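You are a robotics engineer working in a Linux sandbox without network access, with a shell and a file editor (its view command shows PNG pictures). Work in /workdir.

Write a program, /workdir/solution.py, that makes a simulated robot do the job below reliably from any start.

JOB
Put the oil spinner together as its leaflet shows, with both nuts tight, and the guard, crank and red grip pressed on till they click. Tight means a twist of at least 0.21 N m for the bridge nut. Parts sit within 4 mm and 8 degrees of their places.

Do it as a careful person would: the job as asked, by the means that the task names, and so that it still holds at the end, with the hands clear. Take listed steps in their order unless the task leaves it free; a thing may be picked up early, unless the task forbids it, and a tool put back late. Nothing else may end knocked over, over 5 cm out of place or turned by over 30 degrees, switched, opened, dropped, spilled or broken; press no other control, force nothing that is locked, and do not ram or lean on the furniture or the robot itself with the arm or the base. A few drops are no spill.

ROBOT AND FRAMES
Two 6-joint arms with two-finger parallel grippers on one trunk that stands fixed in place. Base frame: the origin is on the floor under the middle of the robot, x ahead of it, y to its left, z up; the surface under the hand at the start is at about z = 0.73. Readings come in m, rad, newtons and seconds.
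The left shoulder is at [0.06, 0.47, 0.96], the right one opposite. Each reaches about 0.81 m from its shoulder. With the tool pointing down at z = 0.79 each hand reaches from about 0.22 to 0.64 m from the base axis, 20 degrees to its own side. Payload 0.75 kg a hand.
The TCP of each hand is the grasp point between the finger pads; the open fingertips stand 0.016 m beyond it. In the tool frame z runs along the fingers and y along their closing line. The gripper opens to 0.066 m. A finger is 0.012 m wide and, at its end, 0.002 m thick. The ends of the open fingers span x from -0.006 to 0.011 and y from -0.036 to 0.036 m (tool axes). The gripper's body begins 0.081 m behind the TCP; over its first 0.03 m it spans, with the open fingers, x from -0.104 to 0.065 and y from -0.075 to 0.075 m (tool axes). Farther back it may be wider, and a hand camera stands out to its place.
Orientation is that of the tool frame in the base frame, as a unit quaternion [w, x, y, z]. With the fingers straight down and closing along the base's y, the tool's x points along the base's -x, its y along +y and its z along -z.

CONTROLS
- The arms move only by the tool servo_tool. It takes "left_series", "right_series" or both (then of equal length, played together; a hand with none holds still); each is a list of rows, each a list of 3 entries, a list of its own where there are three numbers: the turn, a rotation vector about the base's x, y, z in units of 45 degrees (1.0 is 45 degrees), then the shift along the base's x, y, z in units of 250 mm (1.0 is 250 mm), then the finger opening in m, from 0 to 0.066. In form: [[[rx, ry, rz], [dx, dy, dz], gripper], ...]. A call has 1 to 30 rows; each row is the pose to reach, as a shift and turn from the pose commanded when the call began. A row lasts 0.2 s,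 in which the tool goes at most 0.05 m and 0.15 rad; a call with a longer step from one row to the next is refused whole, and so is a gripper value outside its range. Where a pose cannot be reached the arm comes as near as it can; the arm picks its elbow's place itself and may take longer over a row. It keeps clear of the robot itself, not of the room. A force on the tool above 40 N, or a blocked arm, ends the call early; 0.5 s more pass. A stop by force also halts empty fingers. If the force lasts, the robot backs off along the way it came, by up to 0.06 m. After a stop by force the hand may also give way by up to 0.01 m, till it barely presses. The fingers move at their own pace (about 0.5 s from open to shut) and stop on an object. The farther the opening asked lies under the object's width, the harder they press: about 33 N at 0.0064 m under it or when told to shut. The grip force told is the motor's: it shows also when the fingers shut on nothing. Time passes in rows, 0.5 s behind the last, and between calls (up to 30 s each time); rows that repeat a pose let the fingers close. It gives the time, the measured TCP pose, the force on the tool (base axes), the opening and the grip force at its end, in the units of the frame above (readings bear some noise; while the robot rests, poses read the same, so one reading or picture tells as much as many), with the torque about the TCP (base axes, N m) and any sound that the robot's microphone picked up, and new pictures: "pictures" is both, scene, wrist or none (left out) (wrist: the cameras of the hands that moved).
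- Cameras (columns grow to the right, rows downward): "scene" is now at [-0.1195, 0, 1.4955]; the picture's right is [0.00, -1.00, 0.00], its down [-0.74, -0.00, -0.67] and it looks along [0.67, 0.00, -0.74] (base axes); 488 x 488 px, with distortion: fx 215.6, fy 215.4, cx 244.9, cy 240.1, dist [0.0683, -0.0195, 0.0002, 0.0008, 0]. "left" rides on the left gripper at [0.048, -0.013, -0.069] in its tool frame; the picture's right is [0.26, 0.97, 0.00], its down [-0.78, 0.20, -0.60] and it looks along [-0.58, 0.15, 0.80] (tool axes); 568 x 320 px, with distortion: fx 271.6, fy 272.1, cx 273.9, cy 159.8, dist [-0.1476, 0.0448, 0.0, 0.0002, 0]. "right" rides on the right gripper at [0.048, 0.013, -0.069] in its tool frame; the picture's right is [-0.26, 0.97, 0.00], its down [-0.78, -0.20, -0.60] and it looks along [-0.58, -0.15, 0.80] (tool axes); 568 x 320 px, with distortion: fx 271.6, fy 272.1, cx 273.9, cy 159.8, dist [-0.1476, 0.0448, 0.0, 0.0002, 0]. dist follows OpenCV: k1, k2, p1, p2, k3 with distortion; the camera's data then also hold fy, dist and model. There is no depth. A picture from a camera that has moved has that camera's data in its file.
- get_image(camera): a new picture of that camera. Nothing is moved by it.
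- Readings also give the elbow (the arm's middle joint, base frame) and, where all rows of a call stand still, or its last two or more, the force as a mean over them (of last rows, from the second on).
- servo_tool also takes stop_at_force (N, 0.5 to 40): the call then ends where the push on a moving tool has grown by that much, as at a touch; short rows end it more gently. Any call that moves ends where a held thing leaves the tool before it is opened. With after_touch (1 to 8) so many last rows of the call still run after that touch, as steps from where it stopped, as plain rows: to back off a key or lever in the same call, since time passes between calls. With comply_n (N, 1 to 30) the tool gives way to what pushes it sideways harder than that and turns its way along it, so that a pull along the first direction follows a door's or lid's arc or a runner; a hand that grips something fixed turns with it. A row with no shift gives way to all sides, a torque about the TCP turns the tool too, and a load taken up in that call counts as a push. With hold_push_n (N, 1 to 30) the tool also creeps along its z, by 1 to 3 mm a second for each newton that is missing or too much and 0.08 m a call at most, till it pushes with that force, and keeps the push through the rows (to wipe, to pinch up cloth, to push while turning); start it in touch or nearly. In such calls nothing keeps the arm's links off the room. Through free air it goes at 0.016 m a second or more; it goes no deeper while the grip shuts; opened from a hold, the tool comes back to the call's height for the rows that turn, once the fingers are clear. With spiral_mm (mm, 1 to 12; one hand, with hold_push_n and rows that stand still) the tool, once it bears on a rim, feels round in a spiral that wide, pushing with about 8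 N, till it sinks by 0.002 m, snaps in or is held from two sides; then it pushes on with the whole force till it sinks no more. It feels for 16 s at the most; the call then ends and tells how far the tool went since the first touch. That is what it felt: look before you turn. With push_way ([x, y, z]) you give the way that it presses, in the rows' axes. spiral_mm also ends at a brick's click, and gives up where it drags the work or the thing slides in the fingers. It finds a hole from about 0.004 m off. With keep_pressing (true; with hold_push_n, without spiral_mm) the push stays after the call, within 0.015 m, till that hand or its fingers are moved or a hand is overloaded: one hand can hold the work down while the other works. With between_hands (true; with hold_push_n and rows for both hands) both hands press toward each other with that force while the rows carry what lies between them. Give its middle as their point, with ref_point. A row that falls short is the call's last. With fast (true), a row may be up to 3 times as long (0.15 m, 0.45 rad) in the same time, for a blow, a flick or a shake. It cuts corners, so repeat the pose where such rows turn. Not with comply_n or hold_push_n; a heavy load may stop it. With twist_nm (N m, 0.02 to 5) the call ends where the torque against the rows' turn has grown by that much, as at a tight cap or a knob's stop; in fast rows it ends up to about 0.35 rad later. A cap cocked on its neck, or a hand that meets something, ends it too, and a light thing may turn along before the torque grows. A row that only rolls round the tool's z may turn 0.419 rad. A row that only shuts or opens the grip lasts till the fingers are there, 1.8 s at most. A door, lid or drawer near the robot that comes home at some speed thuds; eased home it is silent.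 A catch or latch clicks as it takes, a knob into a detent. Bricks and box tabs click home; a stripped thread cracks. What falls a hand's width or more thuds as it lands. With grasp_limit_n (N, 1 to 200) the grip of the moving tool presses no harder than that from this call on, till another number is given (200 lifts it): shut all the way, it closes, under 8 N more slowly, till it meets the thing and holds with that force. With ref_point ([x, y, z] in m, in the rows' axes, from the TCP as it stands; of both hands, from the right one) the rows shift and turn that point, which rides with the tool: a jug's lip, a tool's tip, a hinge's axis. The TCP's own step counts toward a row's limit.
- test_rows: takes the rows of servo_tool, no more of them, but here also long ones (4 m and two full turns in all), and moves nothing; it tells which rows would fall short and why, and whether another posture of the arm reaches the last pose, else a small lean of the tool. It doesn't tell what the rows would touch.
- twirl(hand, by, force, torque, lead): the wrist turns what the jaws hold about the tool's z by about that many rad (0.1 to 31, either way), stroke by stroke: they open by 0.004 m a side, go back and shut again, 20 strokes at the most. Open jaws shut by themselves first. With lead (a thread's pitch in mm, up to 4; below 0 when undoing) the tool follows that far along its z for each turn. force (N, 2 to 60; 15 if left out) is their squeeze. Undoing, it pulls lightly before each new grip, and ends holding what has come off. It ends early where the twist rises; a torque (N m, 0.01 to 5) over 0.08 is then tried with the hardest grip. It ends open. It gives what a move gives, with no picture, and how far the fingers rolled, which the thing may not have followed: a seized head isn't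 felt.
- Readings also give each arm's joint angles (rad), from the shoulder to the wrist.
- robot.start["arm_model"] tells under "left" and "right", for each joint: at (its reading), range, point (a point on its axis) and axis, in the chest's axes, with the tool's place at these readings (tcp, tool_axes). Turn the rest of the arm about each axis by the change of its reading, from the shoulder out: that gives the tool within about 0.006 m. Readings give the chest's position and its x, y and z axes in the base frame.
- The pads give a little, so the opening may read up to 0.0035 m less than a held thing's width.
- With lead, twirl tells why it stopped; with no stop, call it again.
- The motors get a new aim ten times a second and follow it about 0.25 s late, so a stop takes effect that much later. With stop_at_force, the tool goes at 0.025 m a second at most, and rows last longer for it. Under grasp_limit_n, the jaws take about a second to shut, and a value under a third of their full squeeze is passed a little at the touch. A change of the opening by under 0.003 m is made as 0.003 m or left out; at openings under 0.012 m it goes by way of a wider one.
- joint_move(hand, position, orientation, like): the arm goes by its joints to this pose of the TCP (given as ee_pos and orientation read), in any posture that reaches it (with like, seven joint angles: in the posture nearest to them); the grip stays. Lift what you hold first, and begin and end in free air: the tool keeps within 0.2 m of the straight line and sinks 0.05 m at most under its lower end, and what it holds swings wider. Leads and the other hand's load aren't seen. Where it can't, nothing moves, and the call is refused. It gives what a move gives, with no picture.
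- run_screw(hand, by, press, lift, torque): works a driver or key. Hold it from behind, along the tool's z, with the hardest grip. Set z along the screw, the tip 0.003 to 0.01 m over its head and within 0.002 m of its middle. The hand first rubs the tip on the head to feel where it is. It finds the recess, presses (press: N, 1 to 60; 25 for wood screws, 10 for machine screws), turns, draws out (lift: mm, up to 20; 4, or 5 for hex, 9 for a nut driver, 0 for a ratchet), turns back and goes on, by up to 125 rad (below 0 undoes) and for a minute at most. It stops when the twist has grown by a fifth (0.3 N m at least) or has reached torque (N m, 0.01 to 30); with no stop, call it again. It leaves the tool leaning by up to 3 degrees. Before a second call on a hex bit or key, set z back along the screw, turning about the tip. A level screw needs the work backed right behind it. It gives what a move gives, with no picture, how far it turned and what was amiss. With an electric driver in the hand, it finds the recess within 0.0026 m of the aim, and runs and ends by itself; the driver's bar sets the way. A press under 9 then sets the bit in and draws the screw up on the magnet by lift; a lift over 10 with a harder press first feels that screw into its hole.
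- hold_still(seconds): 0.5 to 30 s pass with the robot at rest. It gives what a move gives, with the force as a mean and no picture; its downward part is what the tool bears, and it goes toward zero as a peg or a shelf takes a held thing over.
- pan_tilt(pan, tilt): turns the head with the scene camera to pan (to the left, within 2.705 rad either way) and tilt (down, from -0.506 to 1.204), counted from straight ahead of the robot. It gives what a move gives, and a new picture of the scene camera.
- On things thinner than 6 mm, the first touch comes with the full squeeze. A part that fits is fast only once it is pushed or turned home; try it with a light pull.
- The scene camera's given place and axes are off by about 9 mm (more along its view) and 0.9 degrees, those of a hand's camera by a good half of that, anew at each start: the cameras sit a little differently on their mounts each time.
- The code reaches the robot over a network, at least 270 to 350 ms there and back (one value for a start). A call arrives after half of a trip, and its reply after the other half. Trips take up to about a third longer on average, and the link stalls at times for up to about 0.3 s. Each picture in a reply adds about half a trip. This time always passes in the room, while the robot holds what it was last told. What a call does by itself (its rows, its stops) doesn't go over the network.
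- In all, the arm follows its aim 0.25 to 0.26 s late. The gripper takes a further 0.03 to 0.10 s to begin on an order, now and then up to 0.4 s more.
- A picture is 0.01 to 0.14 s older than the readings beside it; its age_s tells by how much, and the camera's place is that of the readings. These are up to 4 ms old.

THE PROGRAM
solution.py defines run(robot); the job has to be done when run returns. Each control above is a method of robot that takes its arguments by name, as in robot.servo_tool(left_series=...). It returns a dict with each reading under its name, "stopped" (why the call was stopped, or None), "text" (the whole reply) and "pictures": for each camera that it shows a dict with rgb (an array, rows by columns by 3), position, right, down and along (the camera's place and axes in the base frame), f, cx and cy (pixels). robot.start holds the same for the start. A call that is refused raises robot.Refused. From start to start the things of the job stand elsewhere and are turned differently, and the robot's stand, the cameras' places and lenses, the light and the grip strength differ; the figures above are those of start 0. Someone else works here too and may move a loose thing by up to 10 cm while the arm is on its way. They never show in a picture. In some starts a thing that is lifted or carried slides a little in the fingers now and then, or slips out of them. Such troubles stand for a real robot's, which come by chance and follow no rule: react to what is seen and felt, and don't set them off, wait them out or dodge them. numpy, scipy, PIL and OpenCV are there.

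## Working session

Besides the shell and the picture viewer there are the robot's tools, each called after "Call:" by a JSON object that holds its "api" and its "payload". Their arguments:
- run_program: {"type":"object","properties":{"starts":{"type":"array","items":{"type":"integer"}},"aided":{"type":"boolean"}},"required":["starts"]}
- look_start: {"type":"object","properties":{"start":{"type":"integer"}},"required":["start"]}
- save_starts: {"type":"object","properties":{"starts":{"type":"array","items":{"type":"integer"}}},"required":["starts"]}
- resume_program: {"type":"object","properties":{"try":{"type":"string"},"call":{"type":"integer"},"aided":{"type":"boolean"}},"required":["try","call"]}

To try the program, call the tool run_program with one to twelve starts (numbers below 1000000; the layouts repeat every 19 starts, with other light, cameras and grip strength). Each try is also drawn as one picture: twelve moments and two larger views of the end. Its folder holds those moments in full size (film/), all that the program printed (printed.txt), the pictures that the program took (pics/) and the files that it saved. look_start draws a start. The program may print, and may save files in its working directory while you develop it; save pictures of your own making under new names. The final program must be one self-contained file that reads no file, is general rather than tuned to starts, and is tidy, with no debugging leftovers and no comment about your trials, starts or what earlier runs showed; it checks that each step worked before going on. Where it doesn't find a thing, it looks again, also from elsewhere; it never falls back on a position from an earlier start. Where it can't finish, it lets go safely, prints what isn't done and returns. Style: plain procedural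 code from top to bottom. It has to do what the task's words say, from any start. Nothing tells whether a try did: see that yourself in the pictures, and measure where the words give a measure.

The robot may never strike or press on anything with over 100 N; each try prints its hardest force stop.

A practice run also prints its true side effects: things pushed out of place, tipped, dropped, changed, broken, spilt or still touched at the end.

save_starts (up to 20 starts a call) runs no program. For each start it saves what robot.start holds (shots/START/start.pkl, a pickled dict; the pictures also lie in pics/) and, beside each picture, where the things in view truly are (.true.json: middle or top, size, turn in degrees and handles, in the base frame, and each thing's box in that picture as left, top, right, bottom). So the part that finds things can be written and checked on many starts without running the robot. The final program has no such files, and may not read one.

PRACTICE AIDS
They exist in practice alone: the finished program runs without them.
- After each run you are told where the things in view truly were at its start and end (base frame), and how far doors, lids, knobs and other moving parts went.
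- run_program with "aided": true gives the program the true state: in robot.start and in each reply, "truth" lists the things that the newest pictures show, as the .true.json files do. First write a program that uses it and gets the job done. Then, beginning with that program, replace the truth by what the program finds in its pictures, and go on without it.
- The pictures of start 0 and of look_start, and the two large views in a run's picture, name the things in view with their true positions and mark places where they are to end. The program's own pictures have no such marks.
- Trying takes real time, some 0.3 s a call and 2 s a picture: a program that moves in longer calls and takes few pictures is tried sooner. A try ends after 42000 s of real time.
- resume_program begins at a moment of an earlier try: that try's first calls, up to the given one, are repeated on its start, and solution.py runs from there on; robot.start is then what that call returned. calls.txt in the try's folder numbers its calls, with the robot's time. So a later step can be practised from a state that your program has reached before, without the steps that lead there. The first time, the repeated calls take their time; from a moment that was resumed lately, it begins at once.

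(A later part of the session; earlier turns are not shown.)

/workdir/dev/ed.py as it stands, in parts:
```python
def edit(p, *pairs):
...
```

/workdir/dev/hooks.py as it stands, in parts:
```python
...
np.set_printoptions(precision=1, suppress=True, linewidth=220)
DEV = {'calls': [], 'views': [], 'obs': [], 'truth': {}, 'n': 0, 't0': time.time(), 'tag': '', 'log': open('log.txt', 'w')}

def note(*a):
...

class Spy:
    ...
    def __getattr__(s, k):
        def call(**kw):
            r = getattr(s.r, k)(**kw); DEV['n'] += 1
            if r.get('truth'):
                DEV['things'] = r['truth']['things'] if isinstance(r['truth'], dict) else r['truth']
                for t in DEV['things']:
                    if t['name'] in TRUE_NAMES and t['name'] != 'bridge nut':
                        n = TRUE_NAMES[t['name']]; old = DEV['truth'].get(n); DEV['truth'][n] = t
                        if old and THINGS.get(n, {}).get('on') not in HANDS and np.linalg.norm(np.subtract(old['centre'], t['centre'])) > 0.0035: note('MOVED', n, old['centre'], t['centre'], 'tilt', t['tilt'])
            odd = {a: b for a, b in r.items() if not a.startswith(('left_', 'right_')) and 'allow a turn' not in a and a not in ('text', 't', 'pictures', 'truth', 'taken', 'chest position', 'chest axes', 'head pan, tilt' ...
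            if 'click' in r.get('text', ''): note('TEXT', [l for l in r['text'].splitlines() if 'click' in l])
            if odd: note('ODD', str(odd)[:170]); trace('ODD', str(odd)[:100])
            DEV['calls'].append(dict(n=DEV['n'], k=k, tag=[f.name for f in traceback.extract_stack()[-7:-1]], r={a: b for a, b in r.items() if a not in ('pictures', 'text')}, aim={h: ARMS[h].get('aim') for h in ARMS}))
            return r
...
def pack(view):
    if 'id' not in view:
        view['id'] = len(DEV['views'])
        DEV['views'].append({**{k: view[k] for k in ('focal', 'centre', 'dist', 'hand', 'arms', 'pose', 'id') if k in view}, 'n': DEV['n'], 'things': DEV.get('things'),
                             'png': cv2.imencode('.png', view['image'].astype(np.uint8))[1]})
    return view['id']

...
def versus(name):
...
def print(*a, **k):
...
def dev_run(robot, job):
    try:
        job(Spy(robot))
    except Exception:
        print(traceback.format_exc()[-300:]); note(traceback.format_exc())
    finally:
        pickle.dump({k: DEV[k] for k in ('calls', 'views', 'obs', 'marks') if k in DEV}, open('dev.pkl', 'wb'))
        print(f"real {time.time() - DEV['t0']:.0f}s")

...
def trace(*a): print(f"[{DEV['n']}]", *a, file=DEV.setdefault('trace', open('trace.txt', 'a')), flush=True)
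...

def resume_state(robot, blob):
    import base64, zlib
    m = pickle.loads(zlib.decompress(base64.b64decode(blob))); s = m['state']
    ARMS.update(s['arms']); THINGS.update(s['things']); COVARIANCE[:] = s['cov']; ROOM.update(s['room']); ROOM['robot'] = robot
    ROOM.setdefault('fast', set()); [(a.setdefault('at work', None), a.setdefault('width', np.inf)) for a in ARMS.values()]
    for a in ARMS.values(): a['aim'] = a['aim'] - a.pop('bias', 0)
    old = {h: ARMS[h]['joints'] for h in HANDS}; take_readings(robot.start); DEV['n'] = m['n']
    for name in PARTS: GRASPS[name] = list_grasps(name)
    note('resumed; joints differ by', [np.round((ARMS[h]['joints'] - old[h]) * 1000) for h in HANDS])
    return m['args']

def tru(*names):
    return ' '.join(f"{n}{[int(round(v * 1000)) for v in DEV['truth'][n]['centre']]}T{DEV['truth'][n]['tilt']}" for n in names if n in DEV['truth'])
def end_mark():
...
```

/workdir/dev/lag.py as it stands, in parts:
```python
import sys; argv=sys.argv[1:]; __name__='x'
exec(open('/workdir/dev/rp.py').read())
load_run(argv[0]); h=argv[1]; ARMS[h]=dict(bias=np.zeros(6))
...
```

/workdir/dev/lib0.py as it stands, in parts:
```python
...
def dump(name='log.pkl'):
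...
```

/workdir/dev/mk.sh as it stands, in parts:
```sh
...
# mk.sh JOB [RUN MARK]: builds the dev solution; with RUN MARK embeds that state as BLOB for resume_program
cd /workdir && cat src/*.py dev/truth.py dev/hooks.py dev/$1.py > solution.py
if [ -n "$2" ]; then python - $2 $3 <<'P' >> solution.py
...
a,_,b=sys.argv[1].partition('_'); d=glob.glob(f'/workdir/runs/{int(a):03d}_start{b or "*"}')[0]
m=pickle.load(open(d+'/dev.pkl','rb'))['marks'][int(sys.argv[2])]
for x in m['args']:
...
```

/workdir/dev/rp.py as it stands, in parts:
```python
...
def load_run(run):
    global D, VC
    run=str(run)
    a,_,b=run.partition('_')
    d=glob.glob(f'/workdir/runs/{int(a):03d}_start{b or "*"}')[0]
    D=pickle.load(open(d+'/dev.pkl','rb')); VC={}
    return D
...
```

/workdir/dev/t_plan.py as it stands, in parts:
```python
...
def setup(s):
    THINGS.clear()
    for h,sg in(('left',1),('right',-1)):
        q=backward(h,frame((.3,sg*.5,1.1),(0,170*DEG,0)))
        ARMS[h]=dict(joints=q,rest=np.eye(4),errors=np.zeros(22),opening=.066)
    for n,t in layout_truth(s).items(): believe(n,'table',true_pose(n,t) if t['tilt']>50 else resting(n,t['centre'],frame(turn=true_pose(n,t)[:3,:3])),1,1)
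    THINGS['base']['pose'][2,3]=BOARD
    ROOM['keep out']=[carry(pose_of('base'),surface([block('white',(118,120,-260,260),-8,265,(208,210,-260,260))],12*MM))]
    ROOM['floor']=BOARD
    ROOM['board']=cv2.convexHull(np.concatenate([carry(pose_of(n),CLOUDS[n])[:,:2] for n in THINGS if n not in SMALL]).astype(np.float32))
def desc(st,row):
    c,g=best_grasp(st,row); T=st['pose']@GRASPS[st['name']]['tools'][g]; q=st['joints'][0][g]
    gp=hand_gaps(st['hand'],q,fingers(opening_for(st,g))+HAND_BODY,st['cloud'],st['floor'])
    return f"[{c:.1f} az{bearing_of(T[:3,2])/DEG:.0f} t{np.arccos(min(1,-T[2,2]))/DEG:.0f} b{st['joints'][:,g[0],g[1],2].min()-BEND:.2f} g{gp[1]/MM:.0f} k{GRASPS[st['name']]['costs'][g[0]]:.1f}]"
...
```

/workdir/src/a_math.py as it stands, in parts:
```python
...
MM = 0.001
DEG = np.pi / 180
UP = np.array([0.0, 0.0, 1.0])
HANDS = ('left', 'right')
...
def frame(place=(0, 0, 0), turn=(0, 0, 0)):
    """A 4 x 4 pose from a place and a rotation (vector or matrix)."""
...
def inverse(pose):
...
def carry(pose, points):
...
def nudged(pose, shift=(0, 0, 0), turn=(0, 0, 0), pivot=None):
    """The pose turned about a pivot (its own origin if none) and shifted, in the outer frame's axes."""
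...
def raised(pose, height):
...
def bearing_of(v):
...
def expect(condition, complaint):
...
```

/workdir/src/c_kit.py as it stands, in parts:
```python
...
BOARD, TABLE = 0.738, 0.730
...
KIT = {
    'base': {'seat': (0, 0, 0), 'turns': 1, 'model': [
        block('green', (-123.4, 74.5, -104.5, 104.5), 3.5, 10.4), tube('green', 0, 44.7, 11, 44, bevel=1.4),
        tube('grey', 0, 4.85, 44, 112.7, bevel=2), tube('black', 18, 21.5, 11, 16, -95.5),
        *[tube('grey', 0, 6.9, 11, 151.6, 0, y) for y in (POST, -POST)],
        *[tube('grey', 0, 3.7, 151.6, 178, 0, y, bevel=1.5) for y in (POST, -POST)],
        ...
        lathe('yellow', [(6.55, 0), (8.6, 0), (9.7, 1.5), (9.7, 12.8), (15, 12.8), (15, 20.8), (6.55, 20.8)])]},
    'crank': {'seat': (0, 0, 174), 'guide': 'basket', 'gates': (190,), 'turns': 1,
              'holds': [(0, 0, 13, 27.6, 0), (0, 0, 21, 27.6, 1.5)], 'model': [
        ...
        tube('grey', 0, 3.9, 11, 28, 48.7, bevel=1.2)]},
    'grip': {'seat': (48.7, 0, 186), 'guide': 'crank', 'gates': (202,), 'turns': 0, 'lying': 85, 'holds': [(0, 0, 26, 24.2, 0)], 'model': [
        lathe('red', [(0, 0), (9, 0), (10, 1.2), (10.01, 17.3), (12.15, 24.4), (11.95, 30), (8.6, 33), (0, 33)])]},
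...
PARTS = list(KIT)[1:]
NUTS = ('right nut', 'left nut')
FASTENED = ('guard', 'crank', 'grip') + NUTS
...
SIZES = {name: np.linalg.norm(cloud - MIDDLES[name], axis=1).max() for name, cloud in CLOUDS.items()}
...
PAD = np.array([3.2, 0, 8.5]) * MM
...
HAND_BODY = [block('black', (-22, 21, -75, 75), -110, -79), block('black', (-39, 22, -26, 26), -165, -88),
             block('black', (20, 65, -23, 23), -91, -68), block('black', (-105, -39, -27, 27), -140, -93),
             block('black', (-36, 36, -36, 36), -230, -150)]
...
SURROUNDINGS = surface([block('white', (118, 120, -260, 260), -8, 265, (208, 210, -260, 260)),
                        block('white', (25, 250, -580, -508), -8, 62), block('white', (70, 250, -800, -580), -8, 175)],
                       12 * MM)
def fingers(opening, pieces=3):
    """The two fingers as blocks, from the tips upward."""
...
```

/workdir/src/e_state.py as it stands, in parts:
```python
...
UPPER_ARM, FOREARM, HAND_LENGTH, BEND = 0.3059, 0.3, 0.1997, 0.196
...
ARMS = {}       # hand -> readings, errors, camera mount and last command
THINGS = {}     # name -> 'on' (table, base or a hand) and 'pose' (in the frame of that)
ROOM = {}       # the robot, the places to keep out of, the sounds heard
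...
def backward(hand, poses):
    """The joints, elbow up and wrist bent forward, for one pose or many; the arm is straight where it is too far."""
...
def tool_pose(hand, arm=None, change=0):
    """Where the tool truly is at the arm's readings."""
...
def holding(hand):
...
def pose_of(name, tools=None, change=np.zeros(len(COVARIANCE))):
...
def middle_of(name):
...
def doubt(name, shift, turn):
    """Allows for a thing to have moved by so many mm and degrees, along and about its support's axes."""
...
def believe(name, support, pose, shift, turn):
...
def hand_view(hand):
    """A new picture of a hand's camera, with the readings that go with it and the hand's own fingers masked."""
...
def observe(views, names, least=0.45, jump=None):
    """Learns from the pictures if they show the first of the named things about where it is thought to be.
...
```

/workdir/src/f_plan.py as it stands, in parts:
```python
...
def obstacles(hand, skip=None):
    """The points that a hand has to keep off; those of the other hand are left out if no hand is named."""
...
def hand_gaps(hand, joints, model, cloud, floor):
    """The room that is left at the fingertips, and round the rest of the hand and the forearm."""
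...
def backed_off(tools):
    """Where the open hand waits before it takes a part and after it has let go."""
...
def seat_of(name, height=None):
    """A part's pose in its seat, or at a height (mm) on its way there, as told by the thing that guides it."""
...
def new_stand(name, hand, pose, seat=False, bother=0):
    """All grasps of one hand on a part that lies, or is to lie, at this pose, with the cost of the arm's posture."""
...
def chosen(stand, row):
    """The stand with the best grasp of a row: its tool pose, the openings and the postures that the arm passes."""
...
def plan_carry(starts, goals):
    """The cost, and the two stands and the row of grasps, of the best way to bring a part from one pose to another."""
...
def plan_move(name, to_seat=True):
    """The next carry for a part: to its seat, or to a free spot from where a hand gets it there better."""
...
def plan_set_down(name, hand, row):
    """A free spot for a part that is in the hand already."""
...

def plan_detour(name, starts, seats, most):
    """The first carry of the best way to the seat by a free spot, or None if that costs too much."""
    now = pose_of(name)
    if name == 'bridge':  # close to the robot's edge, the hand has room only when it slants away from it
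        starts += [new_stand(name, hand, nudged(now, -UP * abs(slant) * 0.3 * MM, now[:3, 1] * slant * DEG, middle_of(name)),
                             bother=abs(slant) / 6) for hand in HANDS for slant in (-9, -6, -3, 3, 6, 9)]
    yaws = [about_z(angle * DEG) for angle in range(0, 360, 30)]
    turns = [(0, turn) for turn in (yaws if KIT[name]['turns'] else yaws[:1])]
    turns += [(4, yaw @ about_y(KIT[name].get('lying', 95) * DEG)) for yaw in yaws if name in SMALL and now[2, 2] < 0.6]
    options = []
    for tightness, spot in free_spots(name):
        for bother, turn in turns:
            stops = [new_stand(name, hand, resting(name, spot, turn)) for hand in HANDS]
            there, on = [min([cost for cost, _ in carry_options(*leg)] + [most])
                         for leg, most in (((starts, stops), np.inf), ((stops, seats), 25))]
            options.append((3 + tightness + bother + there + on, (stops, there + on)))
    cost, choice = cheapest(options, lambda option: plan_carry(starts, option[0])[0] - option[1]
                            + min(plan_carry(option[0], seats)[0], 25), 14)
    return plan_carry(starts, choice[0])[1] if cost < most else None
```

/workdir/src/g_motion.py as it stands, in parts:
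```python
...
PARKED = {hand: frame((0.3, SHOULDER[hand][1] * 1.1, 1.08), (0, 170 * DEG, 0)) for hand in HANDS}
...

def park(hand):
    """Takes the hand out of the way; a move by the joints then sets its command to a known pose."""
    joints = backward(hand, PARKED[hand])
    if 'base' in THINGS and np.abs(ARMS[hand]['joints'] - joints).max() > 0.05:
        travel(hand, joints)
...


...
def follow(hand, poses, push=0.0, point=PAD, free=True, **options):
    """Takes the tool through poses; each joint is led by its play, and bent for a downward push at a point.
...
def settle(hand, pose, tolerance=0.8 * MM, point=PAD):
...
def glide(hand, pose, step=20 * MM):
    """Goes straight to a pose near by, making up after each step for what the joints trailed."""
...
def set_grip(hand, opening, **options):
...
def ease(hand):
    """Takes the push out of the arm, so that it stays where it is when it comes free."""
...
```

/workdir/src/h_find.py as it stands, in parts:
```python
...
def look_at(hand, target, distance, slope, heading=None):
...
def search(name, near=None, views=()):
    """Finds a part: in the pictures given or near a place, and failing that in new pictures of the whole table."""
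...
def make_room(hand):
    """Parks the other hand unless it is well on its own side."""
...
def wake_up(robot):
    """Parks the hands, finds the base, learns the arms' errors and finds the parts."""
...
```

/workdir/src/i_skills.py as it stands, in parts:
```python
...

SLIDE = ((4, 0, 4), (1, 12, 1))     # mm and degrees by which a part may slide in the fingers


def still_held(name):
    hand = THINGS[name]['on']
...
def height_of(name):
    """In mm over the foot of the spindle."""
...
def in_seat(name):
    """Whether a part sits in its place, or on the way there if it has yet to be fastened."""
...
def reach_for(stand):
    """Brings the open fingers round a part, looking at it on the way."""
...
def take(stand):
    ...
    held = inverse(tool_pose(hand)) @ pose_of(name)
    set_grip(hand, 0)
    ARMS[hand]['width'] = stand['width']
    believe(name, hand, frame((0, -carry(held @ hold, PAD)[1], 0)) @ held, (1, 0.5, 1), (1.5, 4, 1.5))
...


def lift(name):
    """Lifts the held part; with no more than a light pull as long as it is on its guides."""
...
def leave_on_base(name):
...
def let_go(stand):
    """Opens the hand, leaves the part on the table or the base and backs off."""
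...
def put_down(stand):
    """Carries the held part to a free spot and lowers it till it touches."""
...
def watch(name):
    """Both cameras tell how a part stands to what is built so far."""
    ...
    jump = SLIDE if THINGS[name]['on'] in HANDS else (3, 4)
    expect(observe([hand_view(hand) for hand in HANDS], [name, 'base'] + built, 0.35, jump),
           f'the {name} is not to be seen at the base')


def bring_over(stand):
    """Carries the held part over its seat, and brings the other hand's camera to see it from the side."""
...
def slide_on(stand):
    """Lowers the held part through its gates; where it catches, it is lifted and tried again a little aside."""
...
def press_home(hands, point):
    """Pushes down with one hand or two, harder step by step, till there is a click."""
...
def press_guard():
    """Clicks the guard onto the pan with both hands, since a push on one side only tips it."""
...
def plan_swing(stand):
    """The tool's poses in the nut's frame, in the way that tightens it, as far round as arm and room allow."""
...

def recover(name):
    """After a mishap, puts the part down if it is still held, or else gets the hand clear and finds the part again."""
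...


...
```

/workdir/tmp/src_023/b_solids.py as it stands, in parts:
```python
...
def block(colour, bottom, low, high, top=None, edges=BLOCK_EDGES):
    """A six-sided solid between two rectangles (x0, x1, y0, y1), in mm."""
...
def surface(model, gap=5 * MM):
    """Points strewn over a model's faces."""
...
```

```bash
cd /workdir && python - <<'P'
import sys; sys.path.insert(0,'dev')
from ed import edit
edit('dev/hooks.py',
("DEV = {'calls': [], 'views': [], 'obs': [],","""_stream = open('dev.pkl', 'wb')
class Stream(list):
    def __init__(s, kind): s.kind = kind
    def append(s, record):
        pickle.dump((s.kind, record), _stream); _stream.flush()
        if s: s[-1] = None
        list.append(s, record)
DEV = {**{k: Stream(k) for k in ('calls', 'views', 'obs', 'marks')},"""),
("        pickle.dump({k: DEV[k] for k in ('calls', 'views', 'obs', 'marks') if k in DEV}, open('dev.pkl', 'wb'))\n        print(f\"real {time.time() - DEV['t0']:.0f}s\")",
 "        import resource\n        note(f\"real {time.time() - DEV['t0']:.0f}s from {time.strftime('%X', time.gmtime(DEV['t0']))} cpu {time.process_time():.0f}s mem {resource.getrusage(0).ru_maxrss // 1000}\")"),
("            if 'click' in r.get('text', ''): note('TEXT', [l for l in r['text'].splitlines() if 'click' in l])\n",""),
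("'n': DEV['n'], 'things': DEV.get('things'),","'n': DEV['n'], 'things': DEV.get('things'),"),
("def resume_state(","""@hook
def h_twist_on(g, hand):
    r = g(hand); arm = ARMS[hand]; t = [x for x in DEV.get('things', []) if x['name'] == 'bridge nut']
    t = min(t, key=lambda x: np.linalg.norm(x['centre'] - tool_pose(hand)[:3, 3])) if t else {}
    trace(f"TWIST {r:.2f} open {arm['opening'] * 1000:.1f} T {np.round(arm['torque'] * 100)} roll {arm['torque'] @ tool_pose(hand)[:3, 2] * 100:.0f} nut {t.get('centre')} {t.get('yaw')} " + tru('base'))
    return r
def resume_state("""),
("def tru(*names):","def tru(*names):"),
)
open('dev/rd.py','w').write('''import pickle,glob
def run_dir(run):
    a,_,b=str(run).partition('_'); return glob.glob(f'/workdir/runs/{int(a):03d}_start{b or "*"}')[0]
def read_run(run):
    D={k:[] for k in ('calls','views','obs','marks')}
    with open(run_dir(run)+'/dev.pkl','rb') as f:
        while True:
            try: r=pickle.load(f)
            except Exception: return D
            if isinstance(r,dict): return r
            D[r[0]].append(r[1])
''')
edit('dev/rp.py',("""    run=str(run)
    a,_,b=run.partition('_')
    d=glob.glob(f'/workdir/runs/{int(a):03d}_start{b or "*"}')[0]
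    D=pickle.load(open(d+'/dev.pkl','rb')); VC={}""","""    from rd import read_run
    D=read_run(run); VC={}"""))
edit('dev/mk.sh',("m=pickle.load(open(d+'/dev.pkl','rb'))['marks']","sys.path.insert(0,'/workdir/dev'); from rd import read_run\nm=read_run(sys.argv[1])['marks']"))
edit('src/c_kit.py',
("'crank': {'seat': (0, 0, 174), 'guide'","'crank': {'seat': (0, 0, 174), 'loose': 181, 'guide'"),
("'grip': {'seat': (48.7, 0, 186), 'guide': 'crank', 'gates': (202,), 'turns': 0, 'lying': 85, 'holds'","'grip': {'seat': (48.7, 0, 186), 'loose': 193, 'guide': 'crank', 'gates': (202,), 'turns': 0, 'lying': 85,\n             'holds'"))
s=open('src/i_skills.py').read()
s=s[:s.index('def recover(name):')]+'''def twist_on(hand):
    return ARMS[hand]['torque'][2]


def screw_down(stand):
    """Turns a nut down stroke by stroke. The grip is so light that it slips on the tight nut and spares the thread."""
    name, hand, seat = stand['name'], stand['hand'], KIT[stand['name']]['seat'][2]
    ease(hand)
    leave_on_base(name)
    make_room(hand)
    swing, idling, squeeze, turned, stiff = plan_swing(stand), [], 19, 0, False
    for stroke in range(70):
        poses = list(seat_of(name, max(height_of(name), seat)) @ swing)
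        first = np.argmin(np.linalg.norm(poses[:-1] - tool_pose(hand), axis=(1, 2))) + 1
        if stiff:
            set_grip(hand, 0, grasp_limit_n=squeeze)
            for angle in range(5, 46, 4):
                follow(hand, [nudged(poses[0], turn=-UP * angle * DEG, pivot=seat_of(name)[:3, 3])], 1)
                if twist_on(hand) - np.median(idling) > 1.5 * TIGHT:
                    return True
            squeeze, first = squeeze + 5, 7
        follow(hand, poses[first:], 2, opening=0, grasp_limit_n=squeeze)
        idling.append(twist_on(hand))
        turns = len(poses[first:]) * 7.5 / 360
        turned += turns
        THINGS[name]['pose'] = raised(THINGS[name]['pose'], -np.clip(height_of(name) - seat, 0, PITCH * turns) * MM)
        follow(hand, poses[-2::-1], opening=stand['opening'])
        if stroke % 3 == 0:
            doubt(name, (0.2, 0.2, 1), 0.3)
            doubt('base', (1, 1, 0), (0, 0, 0.5))
            expect(observe([hand_view(hand)], [name, 'base', 'bridge', 'lid']), f'the {name} has left its stud')
        settle(hand, seat_of(name, max(height_of(name), seat)) @ swing[0], 1.8 * MM)
        stiff = height_of(name) < seat + 2.5 and (idling[-1] - np.median(idling) > TIGHT / 2 or turned > 7)
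        expect(squeeze < 45 and (turned < 9 or stiff), f'the {name} does not come tight')
    return False


def fasten(stand):
    """Screws a nut down, or presses the crank or the grip home, with the fingers that are round it."""
    name, hand = stand['name'], stand['hand']
    if name in ('crank', 'grip') and ARMS[hand]['grip']:
        set_grip(hand, 0, grasp_limit_n=200)
    if screw_down(stand) if name in NUTS else name in ('crank', 'grip') and press_home([hand], PAD):
        ROOM['fast'].add(name)


def put_on(stand):
    name, heard = stand['name'], ROOM['clicks']
    bring_over(stand)
    slide_on(stand)
    if ROOM['clicks'] > heard and name not in NUTS:
        ROOM['fast'].add(name)
    else:
        fasten(stand)
    let_go(stand)
    watch(name)


def fasten_again(name):
    """For a part that sits loose in its place with no hand on it."""
    if name != 'guard':
        stand = plan_hold(name)
        reach_for(stand)
        fasten(stand)
        let_go(stand)
    elif press_guard():
        ROOM['fast'].add(name)
    watch(name)


def inspect(names):
    """Looks from both sides at parts that should be on the base; tells whether the first is there."""
    views = [look_at(hand, middle_of(names[0]), 0.2 + SIZES[names[0]], 45) for hand in HANDS]
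    doubt('base', (2, 2, 0), (0, 0, 1))
    return observe(views, names + ['base'], 0.55, (3, 5))


def free_hands():
    for hand, arm in ARMS.items():
        if arm['at work']:
            set_grip(hand, arm['at work']['opening'])
            arm['at work'] = None
            glide(hand, backed_off(tool_pose(hand)))


def recover(name):
    """After a mishap, puts the part down if it is still held, or else gets the hand clear and finds the part again."""
    if name in THINGS and still_held(name):
        hand = THINGS[name]['on']
        lift(name)
        put_down(plan_set_down(name, hand, ARMS[hand]['at work']['row']))
        return
    near = middle_of(name) if name in THINGS else None
    THINGS.pop(name, None)
    free_hands()
    if near is not None and np.hypot(*(near - seat_of(name)[:3, 3])[:2]) < 40 * MM:
        believe(name, 'base', inverse(pose_of('base')) @ seat_of(name, KIT[name].get('loose')), (1, 1, 3), 2)
        if inspect([name]):
            return
    ROOM['fast'].discard(name)
    search(name, near)


def install(name, to_seat=True):
    """Works on a part till it is seen in its place and is fast there (or, if not to_seat, stands upright)."""
    mishap = None
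    for _ in range(14):
        try:
            if mishap:
                recover(name)
                mishap = None
            elif not to_seat and pose_of(name)[2, 2] > 0.99:
                return
            elif not in_seat(name):
                start, goal = plan_move(name, to_seat)
                take(start)
                (put_on if goal['seat'] else put_down)(goal)
            elif name in FASTENED and name not in ROOM['fast']:
                fasten_again(name)
            else:
                return
        except RuntimeError as error:
            mishap = str(error)
            print(f'{name}: {mishap}; looking again')
    raise RuntimeError(mishap or f'the {name} does not go home')
'''
s=s.replace("    set_grip(hand, 0)\n","    set_grip(hand, 0, grasp_limit_n=200)\n")
s=s.replace("may slide in the fingers\n","may slide in the fingers\nPITCH = 1.25                        # mm that a nut sinks in one turn\nTIGHT = 0.21                        # N m\n")
s=s.replace("""    expect(observe([hand_view(hand) for hand in HANDS], [name, 'base'] + built, 0.35, jump),
           f'the {name} is not to be seen at the base')""","""    views = [hand_view(hand) for hand in HANDS if not parked(hand)]
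    expect(observe(views, [name, 'base'] + built, 0.35, jump), f'the {name} is not to be seen at the base')""")
open('src/i_skills.py','w').write(s)
edit('src/g_motion.py',
("def park(hand):","def parked(hand):\n    return np.abs(ARMS[hand]['joints'] - backward(hand, PARKED[hand])).max() < 0.06\n\n\ndef park(hand):"),
("and np.abs(ARMS[hand]['joints'] - joints).max() > 0.05:","and not parked(hand):"))
edit('src/f_plan.py',
("def plan_detour(",'''def plan_hold(name):
    """The best grasp on a part that is at its seat already."""
    seats = [new_stand(name, hand, seat_of(name), True) for hand in HANDS]
    choice = plan_carry(seats, seats)[1]
    expect(choice, f'no hand has room to hold the {name}')
    stand = chosen(*choice[1:])
    rise = frame(pose_of(name)[:3, 3] - stand['pose'][:3, 3])
    return {**stand, 'pose': rise @ stand['pose'], 'tool': rise @ stand['tool']}


def plan_detour('''))
open('src/j_run.py','w').write('''

# ---------------------------------------------------------------- the job

def leave_off():
    """Puts down what is still held, and takes both hands away."""
    for hand in HANDS:
        try:
            if holding(hand):
                recover(holding(hand))
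            free_hands()
            park(hand)
        except RuntimeError as error:
            print(f'while leaving off: {error}')


def run(robot):
    done = []
    try:
        wake_up(robot)
        install('grip', to_seat=False)  # lying on its side, it could roll off the table
        for name in PARTS:
            install(name)
            done.append(name)
        expect(inspect(['bridge'] + [name for name in PARTS if name != 'bridge']), 'the spinner is not to be seen')
        done = [name for name in done if in_seat(name)]
    except RuntimeError as error:
        print(f'giving up: {error}')
    leave_off()
    missing = [name for name in PARTS if name not in done]
    print('not done: ' + ', '.join(missing) if missing else 'the spinner is put together')
''')
s=open('dev/t_plan.py').read()
s=s[:s.index('def desc')].replace("opening=.066)","opening=.066,claims=[])").replace("[carry(pose_of('base'),surface([block('white',(118,120,-260,260),-8,265,(208,210,-260,260))],12*MM))]","[SURROUNDINGS+pose_of('base')[:3,3]]")+'''def desc(st):
    T=st['tool']; q=st['postures'][0]
    gp=hand_gaps(st['hand'],q,fingers(st['opening'])+HAND_BODY,obstacles(None,st['name']),BOARD)
    return f"[az{bearing_of(T[:3,2])/DEG:.0f} t{np.arccos(min(1,-T[2,2]))/DEG:.0f} b{st['postures'][:,2].min()-BEND:.2f} g{gp[1]/MM:.0f} z{(carry(T,PAD)-st['pose'][:3,3])[2]/MM:.0f} r{np.arcsin(T[2,1])/DEG:.0f}]"
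if __name__=='__main__':
  for s in map(int,sys.argv[1:]):
    setup(s); print('layout',s,pose_of('base')[:2,3],[n for n in KIT if n not in THINGS])
    for n,seat in [('grip',False)]+[(n,True) for n in PARTS]:
        if n not in THINGS: continue
        t=time.time(); out=[]
        for k in range(4):
            try: a,b=plan_move(n,seat)
            except RuntimeError: out.append('NONE'); break
            out.append(a['hand'][0].upper()+desc(a)+(desc(b) if b['seat'] else f"via{b['pose'][2,2]:.0f}"))
            if b['seat']: break
            THINGS[n]['pose']=b['pose']
            if not seat and b['pose'][2,2]>.99: break
        if seat: believe(n,'base',frame(np.array(KIT[n]['seat'])*MM),1,1)
        if n in NUTS: out.append(f"swing {(len(plan_swing(b))-1)*7.5}")
        if len(out)>1 or 'NONE' in out or n=='grip': print(f' {n} {time.time()-t:.0f}s',' '.join(out))
'''
open('dev/t_plan.py','w').write(s)
P
cat > dev/j_full.py <<'E'

_run = run
def run(robot):
    dev_run(robot, _run)
E
(OMP_NUM_THREADS=1 python dev/t_plan.py 0 2 3 4 5 > tmp/p1.txt 2>&1 &); OMP_NUM_THREADS=1 python dev/t_plan.py 6 7 12 15 18; sleep 5; cat tmp/p1.txt
```

```text
layout 6 [0.533 0.07 ] []
 grip 1s R[az-15 t40 b1.10 g13 z2 r0]via1
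 right nut 0s R[az-77 t40 b1.67 g15 z11 r0][az40 t40 b0.61 g30 z11 r0] swing 97.5
 left nut 0s R[az37 t5 b1.83 g30 z11 r0]via1 L[az-60 t10 b1.20 g30 z11 r0][az-30 t10 b0.73 g30 z11 r0] swing 187.5
 grip 0s L[az-50 t35 b0.80 g17 z26 r0][az-40 t35 b0.66 g30 z26 r0]
layout 7 [0.583 0.12 ] []
 grip 5s R[az45 t14 b0.74 g30 z2 r-10]via0 L[az-90 t40 b1.21 g19 z2 r0]via1
 lid 0s R[az37 t30 b0.73 g30 z21 r0]via1 L[az-50 t35 b0.61 g30 z21 r0][az-30 t35 b0.93 g20 z21 r0]
 right nut 2s R[az24 t5 b1.84 g30 z11 r0]via1 L[az-90 t40 b1.04 g28 z13 r0][az-40 t40 b0.29 g22 z13 r0] swing 60.0
 left nut 0s R[az33 t5 b1.53 g30 z11 r0]via1 L[az-60 t25 b0.74 g30 z11 r0][az-30 t25 b0.90 g30 z11 r0] swing 157.5
 crank 1s R[az20 t0 b1.12 g30 z13 r0]via1 L[az-60 t30 b0.82 g30 z13 r0][az-30 t30 b0.81 g30 z13 r0]
 grip 0s L[az50 t40 b1.68 g30 z26 r0][az-30 t40 b0.71 g30 z26 r0]
layout 12 [0.583 0.02 ] []
 grip 1s R[az-72 t33 b0.67 g28 z3 r0]via1
 right nut 0s R[az96 t40 b1.51 g26 z11 r0][az40 t40 b0.57 g30 z11 r0] swing 90.0
 left nut 1s R[az-30 t20 b1.63 g30 z11 r0]via1 L[az-100 t35 b1.42 g29 z11 r0][az-30 t35 b0.66 g30 z11 r0] swing 112.5
 grip 0s L[az-20 t55 b1.30 g19 z26 r0][az-30 t55 b0.60 g28 z26 r0]
layout 15 [ 0.533 -0.03 ] []
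 grip 1s R[az-89 t40 b1.56 g19 z2 r0]via1
 right nut 0s R[az-74 t15 b2.00 g30 z11 r0][az40 t15 b0.64 g30 z11 r0] swing 135.0
 left nut 1s R[az23 t0 b1.92 g30 z11 r0]via1 L[az-100 t30 b1.38 g30 z11 r0][az-40 t30 b0.68 g30 z11 r0] swing 105.0
 bearing 5s L[az129 t40 b1.20 g10 z-11 r0]via-0 R[az30 t45 b1.20 g25 z-3 r0][az90 t55 b0.82 g10 z17 r0]
 grip 0s R[az110 t40 b1.56 g30 z26 r0][az40 t40 b0.59 g30 z26 r0]
layout 18 [ 0.582 -0.03 ] []
 grip 4s R[az-38 t20 b0.80 g30 z2 r0]via0 R[az120 t40 b1.16 g16 z2 r0]via1
 right nut 0s R[az55 t30 b1.69 g30 z11 r0][az30 t30 b0.62 g30 z11 r0] swing 112.5
 left nut 1s R[az-42 t25 b1.85 g30 z11 r0]via1 L[az-120 t45 b1.28 g21 z11 r0][az-40 t45 b0.65 g30 z11 r0] swing 97.5
 bearing 5s L[az-64 t40 b1.24 g10 z-11 r0]via-0 R[az90 t50 b1.12 g17 z-3 r0][az80 t50 b0.55 g10 z17 r0]
 grip 0s R[az110 t50 b1.25 g28 z26 r0][az40 t50 b0.53 g30 z26 r0]
layout 0 [0.433 0.02 ] []
 grip 1s R[az26 t43 b1.99 g13 z3 r0]via1
 right nut 0s R[az-170 t10 b2.14 g30 z11 r0][az-20 t10 b0.55 g30 z11 r0] swing 112.5
 left nut 1s R[az-140 t10 b2.12 g18 z11 r0]via1 L[az-160 t0 b1.17 g16 z11 r0][az-40 t0 b0.77 g30 z11 r0] swing 285.0
 grip 0s L[az-70 t30 b0.69 g13 z26 r0][az-50 t30 b0.84 g30 z26 r0]
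layout 2 [0.583 0.02 ] []
 grip 3s R[az-36 t5 b0.86 g30 z2 r0]via0 R[az-90 t5 b1.18 g30 z2 r0]via0 R[az120 t35 b0.98 g16 z2 r0]via1
 right nut 0s R[az-130 t40 b1.39 g15 z11 r0][az30 t40 b0.50 g30 z11 r0] swing 90.0
 left nut 0s R[az-19 t15 b1.70 g30 z11 r0]via1 L[az-10 t35 b1.40 g29 z11 r0][az-30 t35 b0.66 g30 z11 r0] swing 112.5
 crank 1s R[az131 t5 b1.21 g30 z13 r0]via1 R[az-30 t50 b1.44 g15 z13 r0][az30 t50 b0.59 g30 z13 r0]
 grip 0s R[az-50 t60 b1.36 g11 z26 r0][az40 t60 b0.49 g18 z26 r0]
layout 3 [0.433 0.12 ] []
 grip 3s R[az41 t0 b1.28 g30 z2 r0]via0 R[az-150 t35 b0.91 g15 z2 r0]via1
 right nut 0s R[az-145 t30 b1.77 g25 z11 r0][az40 t30 b0.55 g30 z11 r0] swing 112.5
 left nut 0s R[az-128 t5 b1.91 g30 z11 r0]via1 L[az-40 t0 b1.13 g14 z11 r0][az-40 t0 b1.19 g30 z11 r0] swing 285.0
 grip 0s L[az-40 t10 b0.89 g16 z26 r0][az-40 t10 b0.75 g30 z26 r0]
layout 4 [ 0.482 -0.03 ] []
 grip 4s NONE
 right nut 0s R[az-178 t10 b2.22 g30 z11 r0][az100 t10 b0.59 g30 z11 r0] swing 112.5
 left nut 1s R[az129 t10 b2.10 g30 z11 r0]via1 L[az-30 t15 b1.58 g30 z11 r0][az-40 t15 b0.63 g30 z11 r0] swing 135.0
 grip 3s NONE
layout 5 [ 0.433 -0.03 ] []
 grip 1s R[az-114 t40 b1.76 g14 z2 r0]via1
 right nut 0s R[az-179 t10 b2.21 g29 z11 r0][az170 t10 b0.64 g30 z11 r0] swing 255.0
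 left nut 0s R[az112 t35 b2.20 g29 z11 r0][az50 t35 b0.55 g21 z11 r0] swing 75.0
 grip 0s R[az-40 t25 b2.09 g30 z26 r0][az50 t25 b0.74 g30 z26 r0]
```

```bash
cd /workdir && cat > dev/j_a.py <<'E'

def job(robot):
    wake_up(robot)
    for name in THINGS: note('FOUND', versus(name))
    install('grip', False)
    end_mark()

def run(robot):
    dev_run(robot, job)
E
dev/mk.sh j_a
```

```text
(no output)
```

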